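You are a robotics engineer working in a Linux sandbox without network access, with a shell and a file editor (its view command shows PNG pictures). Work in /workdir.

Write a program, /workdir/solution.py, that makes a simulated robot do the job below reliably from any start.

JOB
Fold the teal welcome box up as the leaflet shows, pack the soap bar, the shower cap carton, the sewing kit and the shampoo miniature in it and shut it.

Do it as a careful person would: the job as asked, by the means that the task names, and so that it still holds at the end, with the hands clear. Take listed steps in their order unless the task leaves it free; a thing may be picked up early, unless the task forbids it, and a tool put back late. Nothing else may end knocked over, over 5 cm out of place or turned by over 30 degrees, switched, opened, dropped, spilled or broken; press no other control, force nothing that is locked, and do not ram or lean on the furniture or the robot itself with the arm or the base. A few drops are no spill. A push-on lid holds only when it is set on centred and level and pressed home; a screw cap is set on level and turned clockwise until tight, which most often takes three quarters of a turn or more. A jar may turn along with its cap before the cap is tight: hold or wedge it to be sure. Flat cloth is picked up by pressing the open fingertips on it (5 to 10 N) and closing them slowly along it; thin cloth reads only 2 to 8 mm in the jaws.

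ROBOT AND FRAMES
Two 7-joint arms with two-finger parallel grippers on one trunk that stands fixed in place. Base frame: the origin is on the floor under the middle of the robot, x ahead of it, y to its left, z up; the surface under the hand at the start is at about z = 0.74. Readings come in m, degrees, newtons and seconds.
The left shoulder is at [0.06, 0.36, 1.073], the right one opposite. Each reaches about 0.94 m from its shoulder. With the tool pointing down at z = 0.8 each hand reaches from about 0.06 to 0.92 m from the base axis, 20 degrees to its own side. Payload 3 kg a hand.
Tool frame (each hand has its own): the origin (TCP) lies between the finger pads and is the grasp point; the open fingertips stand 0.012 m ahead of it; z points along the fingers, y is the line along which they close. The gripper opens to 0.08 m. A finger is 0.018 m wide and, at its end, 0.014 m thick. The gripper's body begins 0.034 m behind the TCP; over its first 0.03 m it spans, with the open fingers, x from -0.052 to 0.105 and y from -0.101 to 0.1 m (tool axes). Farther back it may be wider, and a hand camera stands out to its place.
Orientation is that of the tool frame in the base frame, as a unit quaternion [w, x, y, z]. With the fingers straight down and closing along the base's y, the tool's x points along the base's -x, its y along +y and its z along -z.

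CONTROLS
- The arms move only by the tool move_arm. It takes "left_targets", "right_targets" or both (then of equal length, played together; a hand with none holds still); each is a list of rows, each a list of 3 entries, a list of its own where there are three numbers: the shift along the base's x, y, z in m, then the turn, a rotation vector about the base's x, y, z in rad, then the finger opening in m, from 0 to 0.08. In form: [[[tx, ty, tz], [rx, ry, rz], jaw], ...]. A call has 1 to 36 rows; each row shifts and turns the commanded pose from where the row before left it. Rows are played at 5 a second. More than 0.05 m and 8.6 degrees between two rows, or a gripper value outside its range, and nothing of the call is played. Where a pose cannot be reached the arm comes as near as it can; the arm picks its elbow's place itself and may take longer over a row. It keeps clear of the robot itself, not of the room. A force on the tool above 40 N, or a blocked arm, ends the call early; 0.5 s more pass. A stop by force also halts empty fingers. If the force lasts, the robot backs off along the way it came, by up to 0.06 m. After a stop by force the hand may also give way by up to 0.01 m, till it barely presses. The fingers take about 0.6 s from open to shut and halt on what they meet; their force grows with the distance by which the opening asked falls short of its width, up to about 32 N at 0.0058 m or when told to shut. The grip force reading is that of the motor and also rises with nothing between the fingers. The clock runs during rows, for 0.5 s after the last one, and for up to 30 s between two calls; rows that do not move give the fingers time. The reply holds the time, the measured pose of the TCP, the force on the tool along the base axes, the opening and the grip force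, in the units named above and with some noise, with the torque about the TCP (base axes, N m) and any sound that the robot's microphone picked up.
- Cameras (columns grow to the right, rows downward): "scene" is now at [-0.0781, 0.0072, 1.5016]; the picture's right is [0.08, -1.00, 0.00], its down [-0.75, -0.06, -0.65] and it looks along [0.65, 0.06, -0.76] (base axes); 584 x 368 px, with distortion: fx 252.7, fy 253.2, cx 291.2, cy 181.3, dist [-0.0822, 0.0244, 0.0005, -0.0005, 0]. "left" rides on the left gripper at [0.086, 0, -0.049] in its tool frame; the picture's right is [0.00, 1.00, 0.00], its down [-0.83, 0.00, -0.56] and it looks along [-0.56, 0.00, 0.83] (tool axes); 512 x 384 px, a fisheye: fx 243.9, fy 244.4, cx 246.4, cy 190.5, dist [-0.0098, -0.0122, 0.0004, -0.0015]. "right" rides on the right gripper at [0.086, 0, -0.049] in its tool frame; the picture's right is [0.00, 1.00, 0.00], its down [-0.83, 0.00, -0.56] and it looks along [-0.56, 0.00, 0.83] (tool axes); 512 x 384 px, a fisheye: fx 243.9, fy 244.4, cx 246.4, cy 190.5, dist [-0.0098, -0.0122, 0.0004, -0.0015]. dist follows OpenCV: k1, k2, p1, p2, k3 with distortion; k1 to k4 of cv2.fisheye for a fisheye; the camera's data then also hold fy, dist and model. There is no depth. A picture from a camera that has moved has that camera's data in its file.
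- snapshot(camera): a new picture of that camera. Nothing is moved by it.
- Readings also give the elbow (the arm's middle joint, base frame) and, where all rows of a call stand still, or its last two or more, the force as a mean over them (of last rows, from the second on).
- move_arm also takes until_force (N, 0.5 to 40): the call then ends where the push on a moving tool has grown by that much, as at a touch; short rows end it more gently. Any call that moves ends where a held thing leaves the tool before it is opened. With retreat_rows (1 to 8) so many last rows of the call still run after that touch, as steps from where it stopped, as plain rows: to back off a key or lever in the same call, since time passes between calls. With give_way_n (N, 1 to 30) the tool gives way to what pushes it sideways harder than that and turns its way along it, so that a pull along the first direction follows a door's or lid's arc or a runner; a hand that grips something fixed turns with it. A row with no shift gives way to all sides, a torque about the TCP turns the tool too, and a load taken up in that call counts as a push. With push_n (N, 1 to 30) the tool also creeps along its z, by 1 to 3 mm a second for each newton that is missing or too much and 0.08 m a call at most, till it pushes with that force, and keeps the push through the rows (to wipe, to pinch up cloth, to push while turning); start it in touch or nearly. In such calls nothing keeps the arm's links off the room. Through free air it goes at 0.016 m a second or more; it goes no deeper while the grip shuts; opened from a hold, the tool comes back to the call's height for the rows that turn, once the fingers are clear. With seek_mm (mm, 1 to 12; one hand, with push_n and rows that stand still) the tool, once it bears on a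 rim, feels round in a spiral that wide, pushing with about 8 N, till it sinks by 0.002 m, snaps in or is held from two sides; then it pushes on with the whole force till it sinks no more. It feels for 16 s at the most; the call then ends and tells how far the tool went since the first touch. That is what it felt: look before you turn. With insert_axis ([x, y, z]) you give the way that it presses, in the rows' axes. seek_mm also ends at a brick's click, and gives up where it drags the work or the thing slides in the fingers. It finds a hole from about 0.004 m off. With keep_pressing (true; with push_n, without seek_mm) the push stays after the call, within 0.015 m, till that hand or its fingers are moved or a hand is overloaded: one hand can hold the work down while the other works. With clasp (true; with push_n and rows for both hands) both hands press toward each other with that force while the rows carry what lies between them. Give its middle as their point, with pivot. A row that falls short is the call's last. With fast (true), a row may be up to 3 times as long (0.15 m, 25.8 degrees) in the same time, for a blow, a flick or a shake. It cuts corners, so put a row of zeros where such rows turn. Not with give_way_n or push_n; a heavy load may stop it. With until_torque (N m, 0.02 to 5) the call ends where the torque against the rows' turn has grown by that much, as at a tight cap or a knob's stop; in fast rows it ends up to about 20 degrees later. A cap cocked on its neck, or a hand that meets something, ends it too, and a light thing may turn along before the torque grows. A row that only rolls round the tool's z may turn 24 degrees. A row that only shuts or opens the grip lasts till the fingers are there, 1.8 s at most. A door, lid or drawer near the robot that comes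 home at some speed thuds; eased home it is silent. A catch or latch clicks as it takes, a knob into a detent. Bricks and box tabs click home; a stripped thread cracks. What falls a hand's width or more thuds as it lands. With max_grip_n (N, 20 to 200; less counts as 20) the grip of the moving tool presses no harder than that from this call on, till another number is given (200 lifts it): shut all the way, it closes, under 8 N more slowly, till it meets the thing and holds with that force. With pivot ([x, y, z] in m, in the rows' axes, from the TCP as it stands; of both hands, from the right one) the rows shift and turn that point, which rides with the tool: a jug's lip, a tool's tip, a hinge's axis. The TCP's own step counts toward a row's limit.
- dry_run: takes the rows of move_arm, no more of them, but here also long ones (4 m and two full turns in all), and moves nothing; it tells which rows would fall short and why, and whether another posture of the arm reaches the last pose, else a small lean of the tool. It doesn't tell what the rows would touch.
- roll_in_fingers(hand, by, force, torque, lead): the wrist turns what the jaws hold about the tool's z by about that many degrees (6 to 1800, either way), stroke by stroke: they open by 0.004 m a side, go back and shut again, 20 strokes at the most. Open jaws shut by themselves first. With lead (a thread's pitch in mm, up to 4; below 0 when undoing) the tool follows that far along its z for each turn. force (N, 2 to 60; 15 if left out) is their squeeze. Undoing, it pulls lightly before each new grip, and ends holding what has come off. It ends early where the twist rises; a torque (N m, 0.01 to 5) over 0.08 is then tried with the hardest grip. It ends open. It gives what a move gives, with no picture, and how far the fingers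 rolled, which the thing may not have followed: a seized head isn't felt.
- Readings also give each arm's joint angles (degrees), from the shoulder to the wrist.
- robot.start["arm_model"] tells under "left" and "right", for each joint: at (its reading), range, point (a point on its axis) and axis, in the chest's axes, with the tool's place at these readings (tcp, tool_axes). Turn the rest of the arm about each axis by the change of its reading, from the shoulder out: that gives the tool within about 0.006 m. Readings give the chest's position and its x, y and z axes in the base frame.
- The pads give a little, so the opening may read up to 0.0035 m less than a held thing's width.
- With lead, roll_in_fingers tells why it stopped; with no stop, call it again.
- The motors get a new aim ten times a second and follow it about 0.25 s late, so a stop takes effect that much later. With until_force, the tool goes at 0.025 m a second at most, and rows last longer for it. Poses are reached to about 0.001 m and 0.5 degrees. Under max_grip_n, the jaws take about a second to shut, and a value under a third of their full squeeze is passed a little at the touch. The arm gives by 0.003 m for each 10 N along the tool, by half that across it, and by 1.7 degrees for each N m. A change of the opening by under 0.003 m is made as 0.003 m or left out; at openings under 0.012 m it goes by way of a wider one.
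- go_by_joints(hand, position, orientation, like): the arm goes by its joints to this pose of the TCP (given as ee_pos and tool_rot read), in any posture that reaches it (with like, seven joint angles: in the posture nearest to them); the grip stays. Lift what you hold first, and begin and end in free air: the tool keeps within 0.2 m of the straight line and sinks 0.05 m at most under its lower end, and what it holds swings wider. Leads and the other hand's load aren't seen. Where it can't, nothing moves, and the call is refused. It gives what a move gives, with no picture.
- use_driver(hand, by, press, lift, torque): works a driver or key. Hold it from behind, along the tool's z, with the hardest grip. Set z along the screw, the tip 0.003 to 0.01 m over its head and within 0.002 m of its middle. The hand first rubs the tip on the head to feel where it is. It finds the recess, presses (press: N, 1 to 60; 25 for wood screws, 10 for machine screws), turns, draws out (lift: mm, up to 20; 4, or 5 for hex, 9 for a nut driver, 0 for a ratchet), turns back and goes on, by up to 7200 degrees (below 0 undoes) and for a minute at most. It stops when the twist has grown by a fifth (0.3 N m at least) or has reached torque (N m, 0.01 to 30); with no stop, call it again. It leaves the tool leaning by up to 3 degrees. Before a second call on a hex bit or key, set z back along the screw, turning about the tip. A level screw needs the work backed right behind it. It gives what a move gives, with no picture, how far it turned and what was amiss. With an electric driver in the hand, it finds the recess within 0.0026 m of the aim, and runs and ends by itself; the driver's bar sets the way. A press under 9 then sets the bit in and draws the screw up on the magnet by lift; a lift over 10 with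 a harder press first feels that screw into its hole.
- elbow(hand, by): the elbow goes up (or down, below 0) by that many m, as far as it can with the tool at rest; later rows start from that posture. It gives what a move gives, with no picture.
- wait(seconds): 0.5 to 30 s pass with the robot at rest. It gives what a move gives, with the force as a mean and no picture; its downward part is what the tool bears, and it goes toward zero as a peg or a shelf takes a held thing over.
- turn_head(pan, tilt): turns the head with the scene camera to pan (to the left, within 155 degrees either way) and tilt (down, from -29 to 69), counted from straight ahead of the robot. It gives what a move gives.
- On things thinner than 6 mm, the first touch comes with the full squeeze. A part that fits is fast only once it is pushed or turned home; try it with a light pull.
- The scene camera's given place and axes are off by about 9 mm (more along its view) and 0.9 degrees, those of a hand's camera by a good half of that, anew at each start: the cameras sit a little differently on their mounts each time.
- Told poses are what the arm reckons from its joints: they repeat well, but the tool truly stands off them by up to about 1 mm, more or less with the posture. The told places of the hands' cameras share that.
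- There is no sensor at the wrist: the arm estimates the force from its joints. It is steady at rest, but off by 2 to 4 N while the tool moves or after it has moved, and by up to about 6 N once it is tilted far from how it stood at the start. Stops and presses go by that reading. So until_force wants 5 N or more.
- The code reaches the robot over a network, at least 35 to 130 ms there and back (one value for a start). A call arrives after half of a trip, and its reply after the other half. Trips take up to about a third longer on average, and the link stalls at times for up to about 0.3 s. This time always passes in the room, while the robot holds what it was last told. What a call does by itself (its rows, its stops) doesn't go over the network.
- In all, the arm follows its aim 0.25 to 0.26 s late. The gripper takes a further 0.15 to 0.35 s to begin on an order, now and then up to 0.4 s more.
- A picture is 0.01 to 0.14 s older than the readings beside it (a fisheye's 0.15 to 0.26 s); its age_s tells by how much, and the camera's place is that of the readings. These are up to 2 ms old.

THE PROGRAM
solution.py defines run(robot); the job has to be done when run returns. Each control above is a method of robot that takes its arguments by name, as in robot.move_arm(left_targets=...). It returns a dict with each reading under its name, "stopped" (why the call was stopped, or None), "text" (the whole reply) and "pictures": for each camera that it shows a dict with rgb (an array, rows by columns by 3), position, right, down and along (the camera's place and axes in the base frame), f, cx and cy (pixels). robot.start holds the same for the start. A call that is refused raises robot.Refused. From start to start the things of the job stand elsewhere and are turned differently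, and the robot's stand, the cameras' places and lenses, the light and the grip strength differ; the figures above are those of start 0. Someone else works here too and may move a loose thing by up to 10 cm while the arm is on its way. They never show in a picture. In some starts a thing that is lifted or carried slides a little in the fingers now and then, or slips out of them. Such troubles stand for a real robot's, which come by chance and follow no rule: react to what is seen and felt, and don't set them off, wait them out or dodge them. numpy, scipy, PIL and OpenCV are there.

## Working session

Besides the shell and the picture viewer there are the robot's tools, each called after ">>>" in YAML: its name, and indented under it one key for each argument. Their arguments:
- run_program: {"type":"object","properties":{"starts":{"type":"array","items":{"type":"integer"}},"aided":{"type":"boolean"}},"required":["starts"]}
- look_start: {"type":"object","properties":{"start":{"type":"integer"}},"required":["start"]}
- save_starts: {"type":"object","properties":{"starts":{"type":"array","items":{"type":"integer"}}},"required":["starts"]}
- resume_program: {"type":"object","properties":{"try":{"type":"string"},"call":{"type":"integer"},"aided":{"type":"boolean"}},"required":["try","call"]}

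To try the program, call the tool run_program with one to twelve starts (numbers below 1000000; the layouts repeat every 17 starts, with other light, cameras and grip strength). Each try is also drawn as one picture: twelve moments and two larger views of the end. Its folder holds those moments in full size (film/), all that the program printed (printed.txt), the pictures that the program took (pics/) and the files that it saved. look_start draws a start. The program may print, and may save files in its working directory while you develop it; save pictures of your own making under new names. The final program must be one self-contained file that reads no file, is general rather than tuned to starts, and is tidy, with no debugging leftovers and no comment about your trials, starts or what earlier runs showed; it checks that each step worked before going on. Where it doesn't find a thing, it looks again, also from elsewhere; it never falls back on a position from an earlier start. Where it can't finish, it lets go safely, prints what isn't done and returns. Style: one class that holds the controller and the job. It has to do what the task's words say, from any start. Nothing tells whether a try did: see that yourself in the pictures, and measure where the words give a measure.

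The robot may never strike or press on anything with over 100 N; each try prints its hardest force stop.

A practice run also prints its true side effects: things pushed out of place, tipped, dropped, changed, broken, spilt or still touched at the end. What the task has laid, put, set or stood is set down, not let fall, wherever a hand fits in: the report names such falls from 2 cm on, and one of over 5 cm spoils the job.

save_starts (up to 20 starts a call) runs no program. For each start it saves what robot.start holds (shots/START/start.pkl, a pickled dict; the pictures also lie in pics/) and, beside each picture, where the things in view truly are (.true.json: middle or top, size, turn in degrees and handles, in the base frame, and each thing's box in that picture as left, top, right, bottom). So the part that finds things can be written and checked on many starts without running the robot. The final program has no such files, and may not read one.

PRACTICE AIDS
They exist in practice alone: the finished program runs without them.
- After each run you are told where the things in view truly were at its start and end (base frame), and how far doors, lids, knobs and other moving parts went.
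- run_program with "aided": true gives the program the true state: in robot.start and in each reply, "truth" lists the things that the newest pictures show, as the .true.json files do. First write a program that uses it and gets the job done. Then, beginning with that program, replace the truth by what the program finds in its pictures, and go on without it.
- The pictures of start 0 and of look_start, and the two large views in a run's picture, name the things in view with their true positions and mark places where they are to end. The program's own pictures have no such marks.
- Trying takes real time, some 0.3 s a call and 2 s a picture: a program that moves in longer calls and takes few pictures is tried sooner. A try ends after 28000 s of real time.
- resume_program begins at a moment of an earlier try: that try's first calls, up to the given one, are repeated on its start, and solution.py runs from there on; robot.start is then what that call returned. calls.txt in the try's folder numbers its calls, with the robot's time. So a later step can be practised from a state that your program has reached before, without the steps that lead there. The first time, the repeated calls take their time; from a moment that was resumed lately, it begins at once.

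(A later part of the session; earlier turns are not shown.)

View /tmp/a.png

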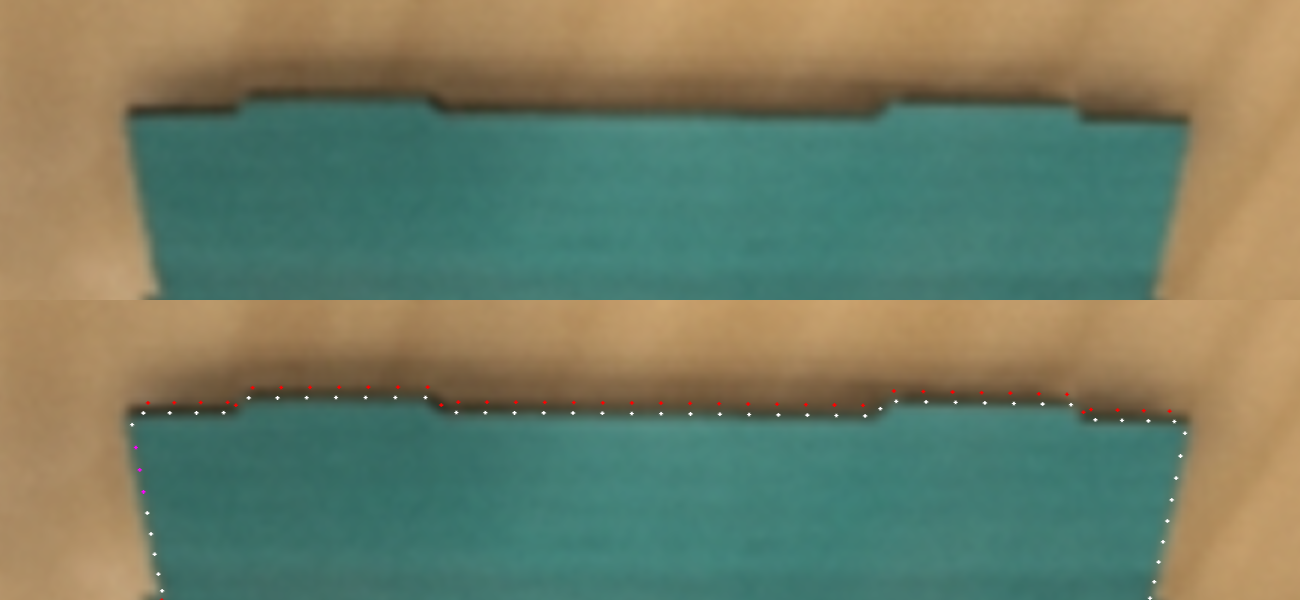

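```bash
cd /workdir; wc -l solution.py dev.py; sed -n 1,420p solution.py
```

```text
 1186 solution.py
   84 dev.py
 1270 total
import contextlib
import itertools

import cv2
import numpy as np
from scipy import ndimage
from scipy.spatial.transform import Rotation

HANDS = ('left', 'right')
OTHER = {'left': 'right', 'right': 'left'}
SIGN = {'left': -1, 'right': 1}
TIP = 11.7
FINGER = 14.
HOVER = 130.
SHOULDER = np.array([60., 360])
TEAL, WOOD, TRAY = (-0.62, 0.03), (0.19, -0.26), (0.025, 0)
FLIP = np.diag([1., -1, -1])
WORKPLACE = np.array([540., -190, 200])
MAP_CORNER, MAP_CELLS, CELL = np.array([150., -750]), (190, 280), 5.
GRID = MAP_CORNER + CELL * np.moveaxis(np.indices(MAP_CELLS), 0, -1)
HALF_BLANK = [(0, -148), (45, -148), (90, -146), (125, -109), (136, -89), (138, -30), (138, 30), (136, 103), (125, 141), (125, 188),
              (75, 240), (25, 240)]
# Length, width, colour, and the place in the box with the direction in which the thing is pushed there.
ITEMS = {'soap bar': (54, 37, (0.06, -0.11), (62, 1, 0)),
         'shower cap carton': (60, 36, (-0.19, 0.16), (-62, 1, 180)),
         'sewing kit': (56, 36, (0.28, 0.06), (0, -19, -90)),
         'shampoo miniature': (53, 31, (-0.22, -0.22), (0, 21, -90))}
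ITEM_HEIGHT = 17


def rot(axis, deg):
    return Rotation.from_euler(axis, deg, degrees=True).as_matrix()


def sin(a):
    return np.sin(np.radians(a))


def cos(a):
    return np.cos(np.radians(a))


def ray(a):
    return np.array([cos(a), sin(a)])


def unit(v):
    return np.array(v) / np.linalg.norm(v)


def wrap(a):
    return (a + 180) % 360 - 180


def mirrored(points):
    return list(points) + [(-x, y) for x, y in points[::-1]]


def placed(points, poses):
    """Box-frame points in the table plane, for each of a stack of box poses."""
    x, y = np.transpose(points)
    X, Y, a = np.moveaxis(np.asarray(poses, float), -1, 0)[..., None]
    return np.stack([X + x * cos(a) - y * sin(a), Y + x * sin(a) + y * cos(a)], -1)


def project(pic, points):
    x, y, z = np.moveaxis((points - pic['origin']) @ pic['axes'], -1, 0)
    k = pic['dist']
    if pic['model'] == 'fisheye':
        r = np.hypot(x, y) + 1e-9
        t = np.minimum(np.arctan2(r, z), 1.6)
        scale = t * np.polyval([*k[3::-1], 1], t * t) / r
        u, v = x * scale, y * scale
    else:
        a, b = x / np.maximum(z, 1), y / np.maximum(z, 1)
        r2 = a * a + b * b
        scale = np.polyval([k[4], k[1], k[0], 1], np.minimum(r2, 2.5))
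        u = a * scale + 2 * k[2] * a * b + k[3] * (r2 + 2 * a * a)
        v = b * scale + 2 * k[3] * a * b + k[2] * (r2 + 2 * b * b)
    return np.stack([pic['f'] * u + pic['cx'], pic['fy'] * v + pic['cy']], -1)


def sample(image, pixels):
    return cv2.remap(image, pixels.astype(np.float32), None, cv2.INTER_LINEAR)


def mounted(pic, error):
    """The picture with its camera shifted and turned by the error of its mount."""
    turn = Rotation.from_rotvec(error[3:], degrees=True).as_matrix()
    return dict(pic, origin=pic['origin'] + pic['axes'] @ error[:3], axes=pic['axes'] @ turn)


def filled(shape, outlines):
    mask = np.zeros(shape, np.uint8)
    for outline in outlines:
        cv2.fillPoly(mask, [np.int32(outline * 16)], 1, shift=4)
    return mask


def coverage(weights, outlines):
    """The sum of a picture's weights within the outlines."""
    mask = filled(weights.shape, outlines)
    return cv2.mean(weights, mask)[0] * cv2.countNonZero(mask)


def climb(score, x, steps, rounds=4):
    """A pattern search for the highest score, whose steps are halved each round."""
    best = score(x)
    for scale in 0.5 ** np.arange(rounds):
        before = None
        while best != before:
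            before = best
            for step in np.r_[steps, np.negative(steps)] * scale:
                while (value := score(x + step)) > best:
                    x, best = x + step, value
    return x, best


def cut_out():
    """For each panel of the blank: its parent, a point of its crease, the direction away from that, and its outline."""
    tab = [(71, -146.2), (71, -149.2), (36, -149.2), (36, -146.2)]
    panels = {'base': (None, (0, 0), 0, mirrored([(96.5, -59.2), (96.5, 59.1)])),
              'front wall': ('base', (0, -59.2), -90, mirrored([(97.5, -59.2), (97.5, -100.2)])),
              'wall top': ('front wall', (0, -100.2), -90, mirrored([(93, -100.2), (93, -107.1)])),
              'inner wall': ('wall top', (0, -107.1), -90, mirrored([(93, -107.1), (90.4, -146.2), *tab])),
              'back wall': ('base', (0, 59.1), 90, mirrored([(96.5, 59.1), (96.5, 100)])),
              'lid': ('back wall', (0, 100), 90, mirrored([(93, 100), (93, 208.4)])),
              'lid flap': ('lid', (0, 208.4), 90, mirrored([(87, 208.4), (75, 240)]))}
    wing = [(92.5, 106.5), (100, 108.5), (105, 112), (111.5, 119), (118, 129), (124.7, 141.5), (124.7, 188), (92.5, 201)]
    for side, s in SIGN.items():
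        for name, parent, crease, az, outline in (
                (' side', 'base', (96.5, 0), 90 - 90 * s, [(96.5, -56), (137.7, -56), (137.7, 56), (96.5, 56)]),
                (' front ear', side + ' side', (0, -56), -90, [(100.3, -56), (100.3, -109.5), (125.5, -109.5), (135.5, -89.5), (135.5, -56)]),
                (' back ear', side + ' side', (0, 56), 90, [(100.3, 56), (100.3, 103.3), (125.5, 103.3), (135.5, 83.3), (135.5, 56)]),
                (' lid wing', 'lid', (92.5, 165), 90 - 90 * s, wing)):
            panels[side + name] = parent, np.multiply(crease, (s, 1)), az, np.multiply(outline, (s, 1))
    return panels


def scans(names):
    """Groups of panels whose angles are sought together, each with the angles to try. An overbent side has its ears bent back."""
    if 'front wall' in names or 'back wall' in names:
        return [(names, list(itertools.product(range(0, 97, 6), repeat=2)))]
    return [([name, name.replace('side', 'front ear'), name.replace('side', 'back ear')],
             [(a, ear, ear) for a in range(0, 101, 3) for ear in (0, -12, -24, -36) if a > 70 or not ear]) if name.endswith('side')
            else ([name], np.arange(-48 * ('ear' in name), 113, 3)[:, None]) for name in names]


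PANELS = cut_out()
NAMES = list(PANELS)


class Job:
    """Lengths are in mm, angles in degrees. The box frame has x along the walls' length and y toward the lid."""

    def __init__(self, robot):
        self.robot = robot
        self.last = robot.start
        self.table = 740.4
        self.p, self.R = {}, {}
        self.jaw = {h: float(np.clip(self.width(h), 0, 80)) for h in HANDS}
        self.sync()
        self.box, self.front_spin, self.clicks = None, 90, 0
        self.angle = dict.fromkeys(NAMES, 0.)
        self.seen, self.maps, self.white, self.mount = {}, {}, {}, {}
        self.trace_blank()

    # ---- readings

    def pos(self, h):
        return np.array(self.last[h + '_ee_pos']) * 1000

    def ori(self, h):
        w, x, y, z = self.last[h + '_tool_rot']
        return Rotation.from_quat([x, y, z, w]).as_matrix()

    def force(self, h):
        return np.array(self.last[h + '_ft_force'])

    def width(self, h):
        return self.last[h + '_grip_width'] * 1000

    def squeeze(self, h):
        return self.last[h + '_grasp_force']

    def sync(self):
        for h in HANDS:
            self.p[h], self.R[h] = self.pos(h), self.ori(h)

    # ---- motion

    def play(self, tracks, step=30., turn=8., **options):
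        """Plays {hand: [(position, rotation, jaw), ...]}, where None keeps a value, and tells whether it got to the end."""
        rows = {h: [] for h in tracks}
        now = {h: (self.p[h], self.R[h], self.jaw[h]) for h in tracks}
        for i in range(max(map(len, tracks.values()))):
            legs, n = {}, 1
            for h, track in tracks.items():
                goal = track[min(i, len(track) - 1)]
                goal = tuple(a if a is not None else b for a, b in zip(goal, now[h]))
                d = goal[0] - now[h][0]
                w = Rotation.from_matrix(goal[1] @ now[h][1].T).as_rotvec()
                legs[h], now[h] = (d, w, goal[2]), goal
                n = max(n, int(np.ceil(max(np.linalg.norm(d) / step, np.degrees(np.linalg.norm(w)) / turn) - 1e-6)))
            for h, (d, w, jaw) in legs.items():
                rows[h] += [[(d / n / 1000).tolist(), (w / n).tolist(), float(jaw) / 1000]] * n
        for i in range(0, len(next(iter(rows.values()))), 36):
            self.last = self.robot.move_arm(**{h + '_targets': r[i:i + 36] for h, r in rows.items()}, **options)
            self.note()
            self.clicks += self.last['text'].count('click')
            done = not self.last['stopped'] and 'out of reach' not in self.last['text']
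            if not done:
                break
        for h in tracks:
            self.p[h], self.R[h], self.jaw[h] = now[h]
        if not done:
            self.sync()
        return done

    def follow(self, h, track, **options):
        if not self.play({h: track}, **options) or np.linalg.norm(self.pos(h) - self.p[h]) > 20:
            raise RuntimeError('the %s hand was stopped' % h)

    def shift(self, h, d, **options):
        return self.play({h: [(self.p[h] + np.array(d, float), None, None)]}, **options)

    def grip(self, h, jaw, **options):
        self.play({h: [(None, None, jaw)]}, **options)

    def wait(self, seconds):
        self.last = self.robot.wait(seconds=seconds)

    def arm(self, h, q):
        """Tool positions, rotations and Jacobians (m, rad) for a stack of postures."""
        model, start = self.robot.start['arm_model'][h], self.robot.start
        R, t = np.tile(np.eye(3), (len(q), 1, 1)), np.tile(start['chest position'], (len(q), 1))
        axes, points = [], []
        for i in range(7):
            axes.append(R @ unit(model['axis'][i]))
            points.append(R @ model['point'][i] + t)
            turn = Rotation.from_rotvec(axes[i] * np.radians(q[:, i:i + 1] - model['at'][i])).as_matrix()
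            R, t = turn @ R, np.einsum('nij,nj->ni', turn, t - points[i]) + points[i]
        p = R @ model['tcp'] + t
        J = np.stack([np.c_[np.cross(a, p - o), 0.3 * a] for a, o in zip(axes, points)], 2)
        return p, R @ np.transpose(model['tool_axes']), J

    def solve(self, h, q, p, R, rounds, free=np.ones(7)):
        for _ in range(rounds):
            at, M, J = self.arm(h, q)
            J = J * free
            miss = np.c_[p / 1000 - at, 0.3 * Rotation.from_matrix(R @ M.transpose(0, 2, 1)).as_rotvec()]
            step = np.einsum('nij,ni->nj', J, np.linalg.solve(J @ J.transpose(0, 2, 1) + 2e-4 * np.eye(6), miss[..., None])[..., 0])
            q = q + np.degrees(step) / np.maximum(1, 3 * np.abs(step).max(1, keepdims=True))
        return q, np.linalg.norm(miss, axis=1) * 1000

    def posture(self, h, poses):
        """The joint angles at the first pose from which the arm follows all poses with the most room, and that room."""
        side = -SIGN[h]
        low, high = np.transpose(self.robot.start['arm_model'][h]['range'])
        p, R = poses[0][:2]
        bearing = np.degrees(np.arctan2(p[1] - side * SHOULDER[1], p[0] - SHOULDER[0]))
        out = np.arange(-20., 61, 10)
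        roll = wrap(side * (np.degrees(np.arctan2(R[1, 0], R[0, 0])) - bearing) - 135) - 45
        q = np.array([[-side * bearing - o, 35, o, 120, o, 40, roll] for o in out])
        q, _ = self.solve(h, q, p, R, 14, np.arange(7) > 0)
        q[:, 6] = wrap(q[:, 6] + 45) - 45
        first, room = q, np.full(len(q), 30.)
        for goal, M in (pose[:2] for pose in poses):
            w = Rotation.from_matrix(M @ R.T).as_rotvec()
            n = int(max(np.linalg.norm(goal - p) / 60, np.linalg.norm(w) / 0.3)) + 1
            for k in np.arange(1, n + 1) / n:
                q, miss = self.solve(h, q, p + (goal - p) * k, Rotation.from_rotvec(w * k).as_matrix() @ R, 4)
                room = np.min([room, (q - low).min(1), (high - q).min(1), 20 + 0.4 * q[:, 5], 130 - abs(q[:, 4]), q[:, 3] - 25, 30 - 10 * miss], 0)
            p, R = goal, M
        best = np.argmax(room - 0.1 * abs(out - 10))
        return first[best], room[best]

    def above(self, pose):
        return np.r_[pose[0][:2], max(pose[0][2], self.table + HOVER)], pose[1]

    def room(self, h, poses):
        return self.posture(h, [self.above(poses[0]), *poses])[1]

    def hover(self, h, *poses):
        """Up and across to above the first pose, in a posture that suits all of them."""
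        (above, R), jaw = self.above(poses[0]), poses[0][2]
        joints, room = self.posture(h, [(above, R), *poses])
        self.shift(h, [0, 0, max(0, self.table + HOVER - self.p[h][2])], max_grip_n=200)
        x, y, z, w = Rotation.from_matrix(R).as_quat()
        try:
            self.last = self.robot.go_by_joints(hand=h, position=(above / 1000).tolist(), orientation=[w, x, y, z], like=joints.tolist())
        except self.robot.Refused as why:
            raise RuntimeError(why)
        self.note()
        self.posed(h, joints, room)
        self.p[h], self.R[h] = above, R
        if self.last['stopped']:
            self.sync()
            raise RuntimeError('the %s hand was stopped on its way' % h)
        if jaw is not None and abs(jaw - self.jaw[h]) > 1:
            self.grip(h, jaw)

    def travel(self, h, *poses):
        self.hover(h, *poses)
        self.follow(h, poses[:1], step=20)

    def park(self, h):
        home = np.array([450., -SIGN[h] * 510, self.table + 240])
        if np.linalg.norm(self.pos(h) - home) > 10:
            self.hover(h, (home, rot('z', -SIGN[h] * 100) @ FLIP, 80))

    # ---- box frame

    def world(self, x, y, z):
        return np.r_[self.box[:2], self.table] + rot('z', self.box[2]) @ np.array([x, y, z], float)

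    def local(self, p):
        return rot('z', self.box[2]).T @ (p - np.r_[self.box[:2], self.table])

    def at(self, xyz, az, lean=0., spin=0., inward=0., jaw=None):
        """Fingers down with the hand's top leaning toward az, where spin 0 has the camera. The point of the fingertips' plane that lies
        `inward` of the tool's axis, away from az, comes to xyz."""
        leaning = rot('z', self.box[2] + az) @ rot('y', lean)
        return self.world(*xyz) - leaning @ [-inward, 0, -TIP], leaning @ rot('z', spin) @ FLIP, jaw

    # ---- seeing

    def trace_blank(self):
        """Points along all panels' outlines with their outward normals, and a raster of which panel lies where."""
        self.raster = np.full((600, 600), -1, np.int32)
        rows = []
        for k, (_, _, _, outline) in enumerate(PANELS.values()):
            outline = np.array(outline, float)
            cv2.fillPoly(self.raster, [np.int32((outline[:, ::-1] + 300) * 16)], k, shift=4)
            way = np.sign(cv2.contourArea(np.float32(outline), True))
            for a, b in zip(outline, np.roll(outline, -1, 0)):
                n = int(np.ceil(np.linalg.norm(b - a) / 5))
                rows += [(*(a + (b - a) * (i + 0.5) / n), 0, *(way * unit(b - a)[::-1] * [1, -1]), 0, k) for i in range(n)]
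        self.rim, self.normal, owner = np.hsplit(np.array(rows), [3, 6])
        self.owner = np.int32(owner[:, 0])
        neighbour = self.panel_at(self.rim + 2 * self.normal)
        self.cut, self.crease = neighbour < 0, np.maximum(neighbour, self.owner)
        self.rim += 1.2 * self.normal * ~self.cut[:, None]

    def panel_at(self, points):
        cells = np.int32(np.clip(points[..., :2] + 300.5, 0, 599))
        return self.raster[cells[..., 0], cells[..., 1]]

    def frames(self, x):
        """Each panel's rotation and shift from the flat blank to the base frame; x holds the box's pose and then the panels' angles."""
        turns = Rotation.from_rotvec([np.r_[ray(az - 90), 0] * a for (_, _, az, _), a in zip(PANELS.values(), x[3:])], degrees=True).as_matrix()
        R, t = {None: rot('z', x[2])}, {None: np.r_[x[:2], self.table + 1.5]}
        for (name, (parent, crease, _, _)), turn in zip(PANELS.items(), turns):
            R[name] = R[parent] @ turn
            t[name] = t[parent] + (R[parent] - R[name])[:, :2] @ crease
        return np.array([R[name] for name in NAMES]), np.array([t[name] for name in NAMES])

    def edges(self, x, pic):
        """The rim points where the picture should turn from teal to something else: their panels, their places on these, their
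        pixels and the direction of that turn."""
        R, t = self.frames(x)
        eye = np.einsum('kij,ki->kj', R, pic['origin'] - t)
        sight = eye[self.owner] - self.rim
        open_cut = self.cut & ((sight * self.normal).sum(1) > 0.25 * np.linalg.norm(sight, axis=1))
        near, far = np.flatnonzero(self.cut | (x[3 + self.crease] > 45) & (sight[:, 2] < 0)), np.flatnonzero(open_cut)
        k = np.r_[near, far]
        face = np.sign(np.r_[sight[near, 2:], -sight[far, 2:]]) * [0, 0, 1.5]
        owner, spots = self.owner[k], self.rim[k] + face
        points, along, outward = (np.einsum('nij,nj->ni', R[owner], v) + t[owner] for v in (
            spots, spots + np.cross(self.normal[k], [0, 0, 1]), spots + np.where(open_cut[k, None], -face, self.normal[k])))
        ends = np.einsum('kij,nki->nkj', R, points[:, None] - t) - eye
        reach = -eye[:, 2] / ends[..., 2]
        hit = self.panel_at(eye + reach[..., None] * ends) == np.arange(len(NAMES))
        hidden = (hit & (reach > 0) & (reach < 0.985) & (owner[:, None] != np.arange(len(NAMES)))).any(1)
        pixels = project(pic, points)
        across = (project(pic, along) - pixels)[:, ::-1] * [1, -1]
        across *= np.sign((across * (project(pic, outward) - pixels)).sum(1, keepdims=True))
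        keep = ~hidden & (np.linalg.norm(across, axis=1) > 0.2) & (sample(pic['valid'], pixels[None])[0] > 0.99)
        return owner[keep], spots[keep], pixels[keep], across[keep]

    def contrast(self, pic, pixels, across, offsets):
        """How much the teal falls off across the edges, at these offsets from them."""
        across = across / np.linalg.norm(across, axis=1, keepdims=True)
        points = pixels[:, None] + across[:, None] * np.array(offsets)[:, None]
        return sum(side * sample(pic['teal'], points + (across[:, ::-1] * [k, -k] - 1.2 * side * across)[:, None])
                   for side in (1, -1) for k in (-2, 0, 2)) / 3

    def silhouette(self, x, pic):
        R, t = self.frames(x)
        points = np.einsum('nij,nj->ni', R[self.owner], self.rim) + t[self.owner]
        return np.split(project(pic, points), np.flatnonzero(np.diff(self.owner)) + 1)

    def overlap(self, x, pics):
        return sum(coverage(pic['teal'], self.silhouette(x, pic)) for pic in pics)

    def likeness(self, x, pics):
        total = self.overlap(x, pics)
        for pic in pics:
            _, _, pixels, across = self.edges(x, pic)
            if len(pixels):
                total += 3 * np.clip(self.contrast(pic, pixels, across, [-1.5, 0, 1.5]).max(1), 0, 0.8) @ np.linalg.norm(across, axis=1)
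        return total

    def adjust(self, h, x, pics, spread):
        """Least squares on the edges for the box's pose, the panels' angles and the camera's mount; also counts the edge points found."""
        x = prior = np.r_[x, self.mount.get(h, np.zeros(6))]
        known = np.diag(1. / np.square([*spread, *([0.4] * 3 + [0.08] * 3 if h in self.mount else [4, 4, 9] + [0.6] * 3)]))
        for span in (8, 6, 5, 4, 3, 3, 2.5, 2.5):
            offsets = np.arange(-span, span + 0.1, 0.25)
            A, b, found = known.copy(), known @ (prior - x), []
            nudged = [x, *(x + 0.01 * np.eye(len(x)))]
            frames = [self.frames(y) for y in nudged]
            for pic in pics:
                owner, spots, pixels, across = self.edges(x, mounted(pic, x[-6:]))
                if not len(pixels):
                    continue
                contrast = self.contrast(pic, pixels, across, offsets)
                best = np.argmax(contrast * np.exp(-0.5 * (offsets / span) ** 2), 1)
                peak = np.maximum(contrast - 0.6 * contrast[np.arange(len(best)), best, None], 1e-6) * (abs(offsets - offsets[best, None]) < 1.6)
                miss = peak @ offsets / peak.sum(1)
```

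```bash
cd /workdir; cat dev.py
```

```text
"""Logging subclass: vision drives, the truth (when there) is only compared; with FIX it overrides gross errors."""
import numpy as np, traceback, pickle, time, builtins, os, cv2
from lib import rz
np.set_printoptions(precision=1, suppress=True, linewidth=160)
FIX=True
AB={'left side':'LS','right side':'RS','left front ear':'lfe','right front ear':'rfe','left back ear':'lbe','right back ear':'rbe','front wall':'FW','wall top':'WT','inner wall':'IW','back wall':'BW','lid':'LID','left lid wing':'lw','right lid wing':'rw','lid flap':'FLAP'}
PIV={'right side':(96.5,0),'left side':(-96.5,0),'back wall':(0,59.1),'front wall':(0,-59.2),'':(0,0)}
def named(truth): return {t['name'].replace('teal welcome box','').strip():t for t in truth}
def wrap(a): return (a+180)%360-180
def pose_of(T):
    A=[];P=[]
    for n,q in PIV.items():
        if n in T: A.append(q); P.append(np.array(T[n].get('pivot',T[n]['centre'])[:2])*1000)
    if len(A)<2 and '' not in T: return None
    A=np.array(A);P=np.array(P); yaw=T['']['yaw'] if '' in T else 0
    if len(A)>2 or '' not in T:
        a=A-A.mean(0); p=P-P.mean(0); yaw=np.degrees(np.arctan2((a[:,0]*p[:,1]-a[:,1]*p[:,0]).sum(),(a*p).sum()))
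    return np.r_[(P-A@rz(yaw)[:2,:2].T).mean(0),yaw]
def slim(pic): return {k:(cv2.imencode('.png',v)[1] if k=='rgb' else v) for k,v in pic.items() if k not in('colour','valid','teal')}
def make(Job):
    class Dev(Job):
        def note(s,trouble=None):
            if trouble is not None: return print('   ',repr(trouble)[:60],[(f.name,f.lineno) for f in traceback.extract_tb(trouble.__traceback__)[1:]])
            for l in s.last['text'].split('\n'):
                if l and not l.startswith(('time_s','left_','right_','chest','head','left joints','right joints','stops so')) and 'changed by as much' not in l: print('   !',s.n(),l[:110])
        def posed(s,h,q,room):
            got=np.array(s.last[h+'_joint angles'])
            if room<7 or abs(got-q).max()>25: print('   posture',s.n(),[f.name for f in traceback.extract_stack()[-5:-2] if f.name not in('travel','<module>')],h,q.round(),'room %.0f'%room,got.round())
        def n(s): return '#%d'%(s.robot._c[0])
        def picture(s,cam):
            pic=Job.picture(s,cam); pic['T']=named(s.robot.reply.get('truth',[])); return pic
        def keep(s,kind,pics,**k):
            with open('looks.pkl','ab') as f: pickle.dump(dict(kind=kind,n=s.n(),pics=[slim(p) for p in pics],mount=dict(s.mount),white=dict(s.white),**k),f)
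            s.kept+=1
        def chart(s,pic,pose): s.keep('chart',[pic],pose=pose,box=s.box); Job.chart(s,pic,pose)
        def fit(s,h,pics,pose,names=()):
            if pose is None: return False
            T={}
            for p in pics: T.update(p['T'])
            if T and len(pics)>1 and (pose_of(T) is None or any(n not in T for n in names)): T={**named(s.robot.snapshot(camera='scene')['truth']),**T}
            s.keep('fit',pics,h=h,pose=pose.copy(),angle=dict(s.angle),names=names,T=T)
            ok=Job.fit(s,h,pics,pose,names); b=pose_of(T); e=np.zeros(3) if b is None else s.box-b; e[2]=wrap(e[2])
            err={n:s.angle[n]-T[n]['now'] for n in AB if n in T}
            bad=abs(e).max()>3 or any(abs(err.get(n,0))>5 for n in names)
            print(s.n(),'L%d'%(s.kept-1),h[0],len(pics),'ok' if ok else 'NO','%d %d/%d'%(s.found[0],*(100*s.found[1])),'%.0f,%.0f,%.0f'%tuple(s.box),e if b is not None else '',
                  ' '.join('%s=%.0f/%s'%(AB[n],s.angle[n],'%.0f'%T[n]['now'] if n in T else '?') for n in AB if n in names or abs(err.get(n,0))>7),' '.join(getattr(s,'trace',[])),'<<<' if bad and ok else ''); s.trace=[]
            s.shown.update({AB[n]:T[n]['now'] for n in names if n in T})
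            if FIX and ok and bad and b is not None: s.box=b; s.angle.update({n:T[n]['now'] for n in AB if n in T})
            return ok
        def spot(s,h,pic,name,near):
            s.keep('item',[pic],h=h,name=name,near=near,box=s.box.copy()); x=Job.spot(s,h,pic,name,near); t=pic['T'].get(name); out=''
            if x is not None: out='%.2f %s local %s'%(s.found,x.round(),s.local(np.r_[x[:2],0])[:2].round())
            if t is not None:
                c=np.array(t['centre'])*1000
                out+=' truth %s'%c if x is None else ' err %s %.0f z%.0f tilt %s'%(rz(-t['yaw'])[:2,:2]@(x[:2]-c[:2]),wrap(2*(x[2]-t['yaw']))/2,x[3]-(c[2]-8.5-s.table),t.get('tilt'))
            print(s.n(),'L%d'%(s.kept-1),name[:7],'NONE' if x is None else '',out); return x
        def log(s,tag,h=None):
            if tag.startswith('=='): return print(tag,s.n())
            B=rz(s.box[2]); out=''
            for k in ([h] if h else ('left','right')):
                out+=' %s %s F%s w%.1f g%.0f'%(k[0].upper(),s.local(s.pos(k)+s.ori(k)@[0,0,11.7]),np.int32(np.round(B.T@s.force(k))),s.width(k),s.squeeze(k))
            ch={}
            if 'truth' in s.robot.start and tag in ('up','pinch 120','pinch 142','low','shut','over','tucked','lid','pressed'):
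                T=named(s.robot.snapshot(camera='scene').get('truth',[])); ch={a:T[n]['now'] for n,a in AB.items() if n in T and abs(T[n]['now']-s.shown.get(a,0))>1.4}; s.shown.update(ch)
            if not tag.startswith('lift'): print(s.n(),tag+out,'|',' '.join('%s=%.0f'%c for c in ch.items()))
    return Dev
class Count:
    def __init__(s,r): s._r=r; s._c=[0]; s.start=r.start; s.Refused=r.Refused
    def __getattr__(s,k):
        f=getattr(s._r,k)
        def g(**kw):
            s._c[0]+=1
            try: s.reply=f(**kw)
            except s.Refused as e: print('   refused #%d'%s._c[0],k,str(e)[:110]); raise
            return s.reply
        return g
def main(Job,robot):
    f=open('log.txt','w'); p=builtins.print
    def pr(*a,**k): p(*a,**k,file=f); f.flush()
    builtins.print=pr
    j=make(Job)(Count(robot)); j.shown={}; j.kept=0; t0=time.time()
    try: exec(open('/workdir/exp.py').read(),dict(j=j,np=np,**{k:v for k,v in Job.__init__.__globals__.items() if k not in('np',)}))
    except Exception as e: print(repr(e),[(f.name,f.lineno) for f in traceback.extract_tb(e.__traceback__)[1:]])
    print('end',j.n(),j.last['time_s'],'real %.0f'%(time.time()-t0)); builtins.print=p
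```

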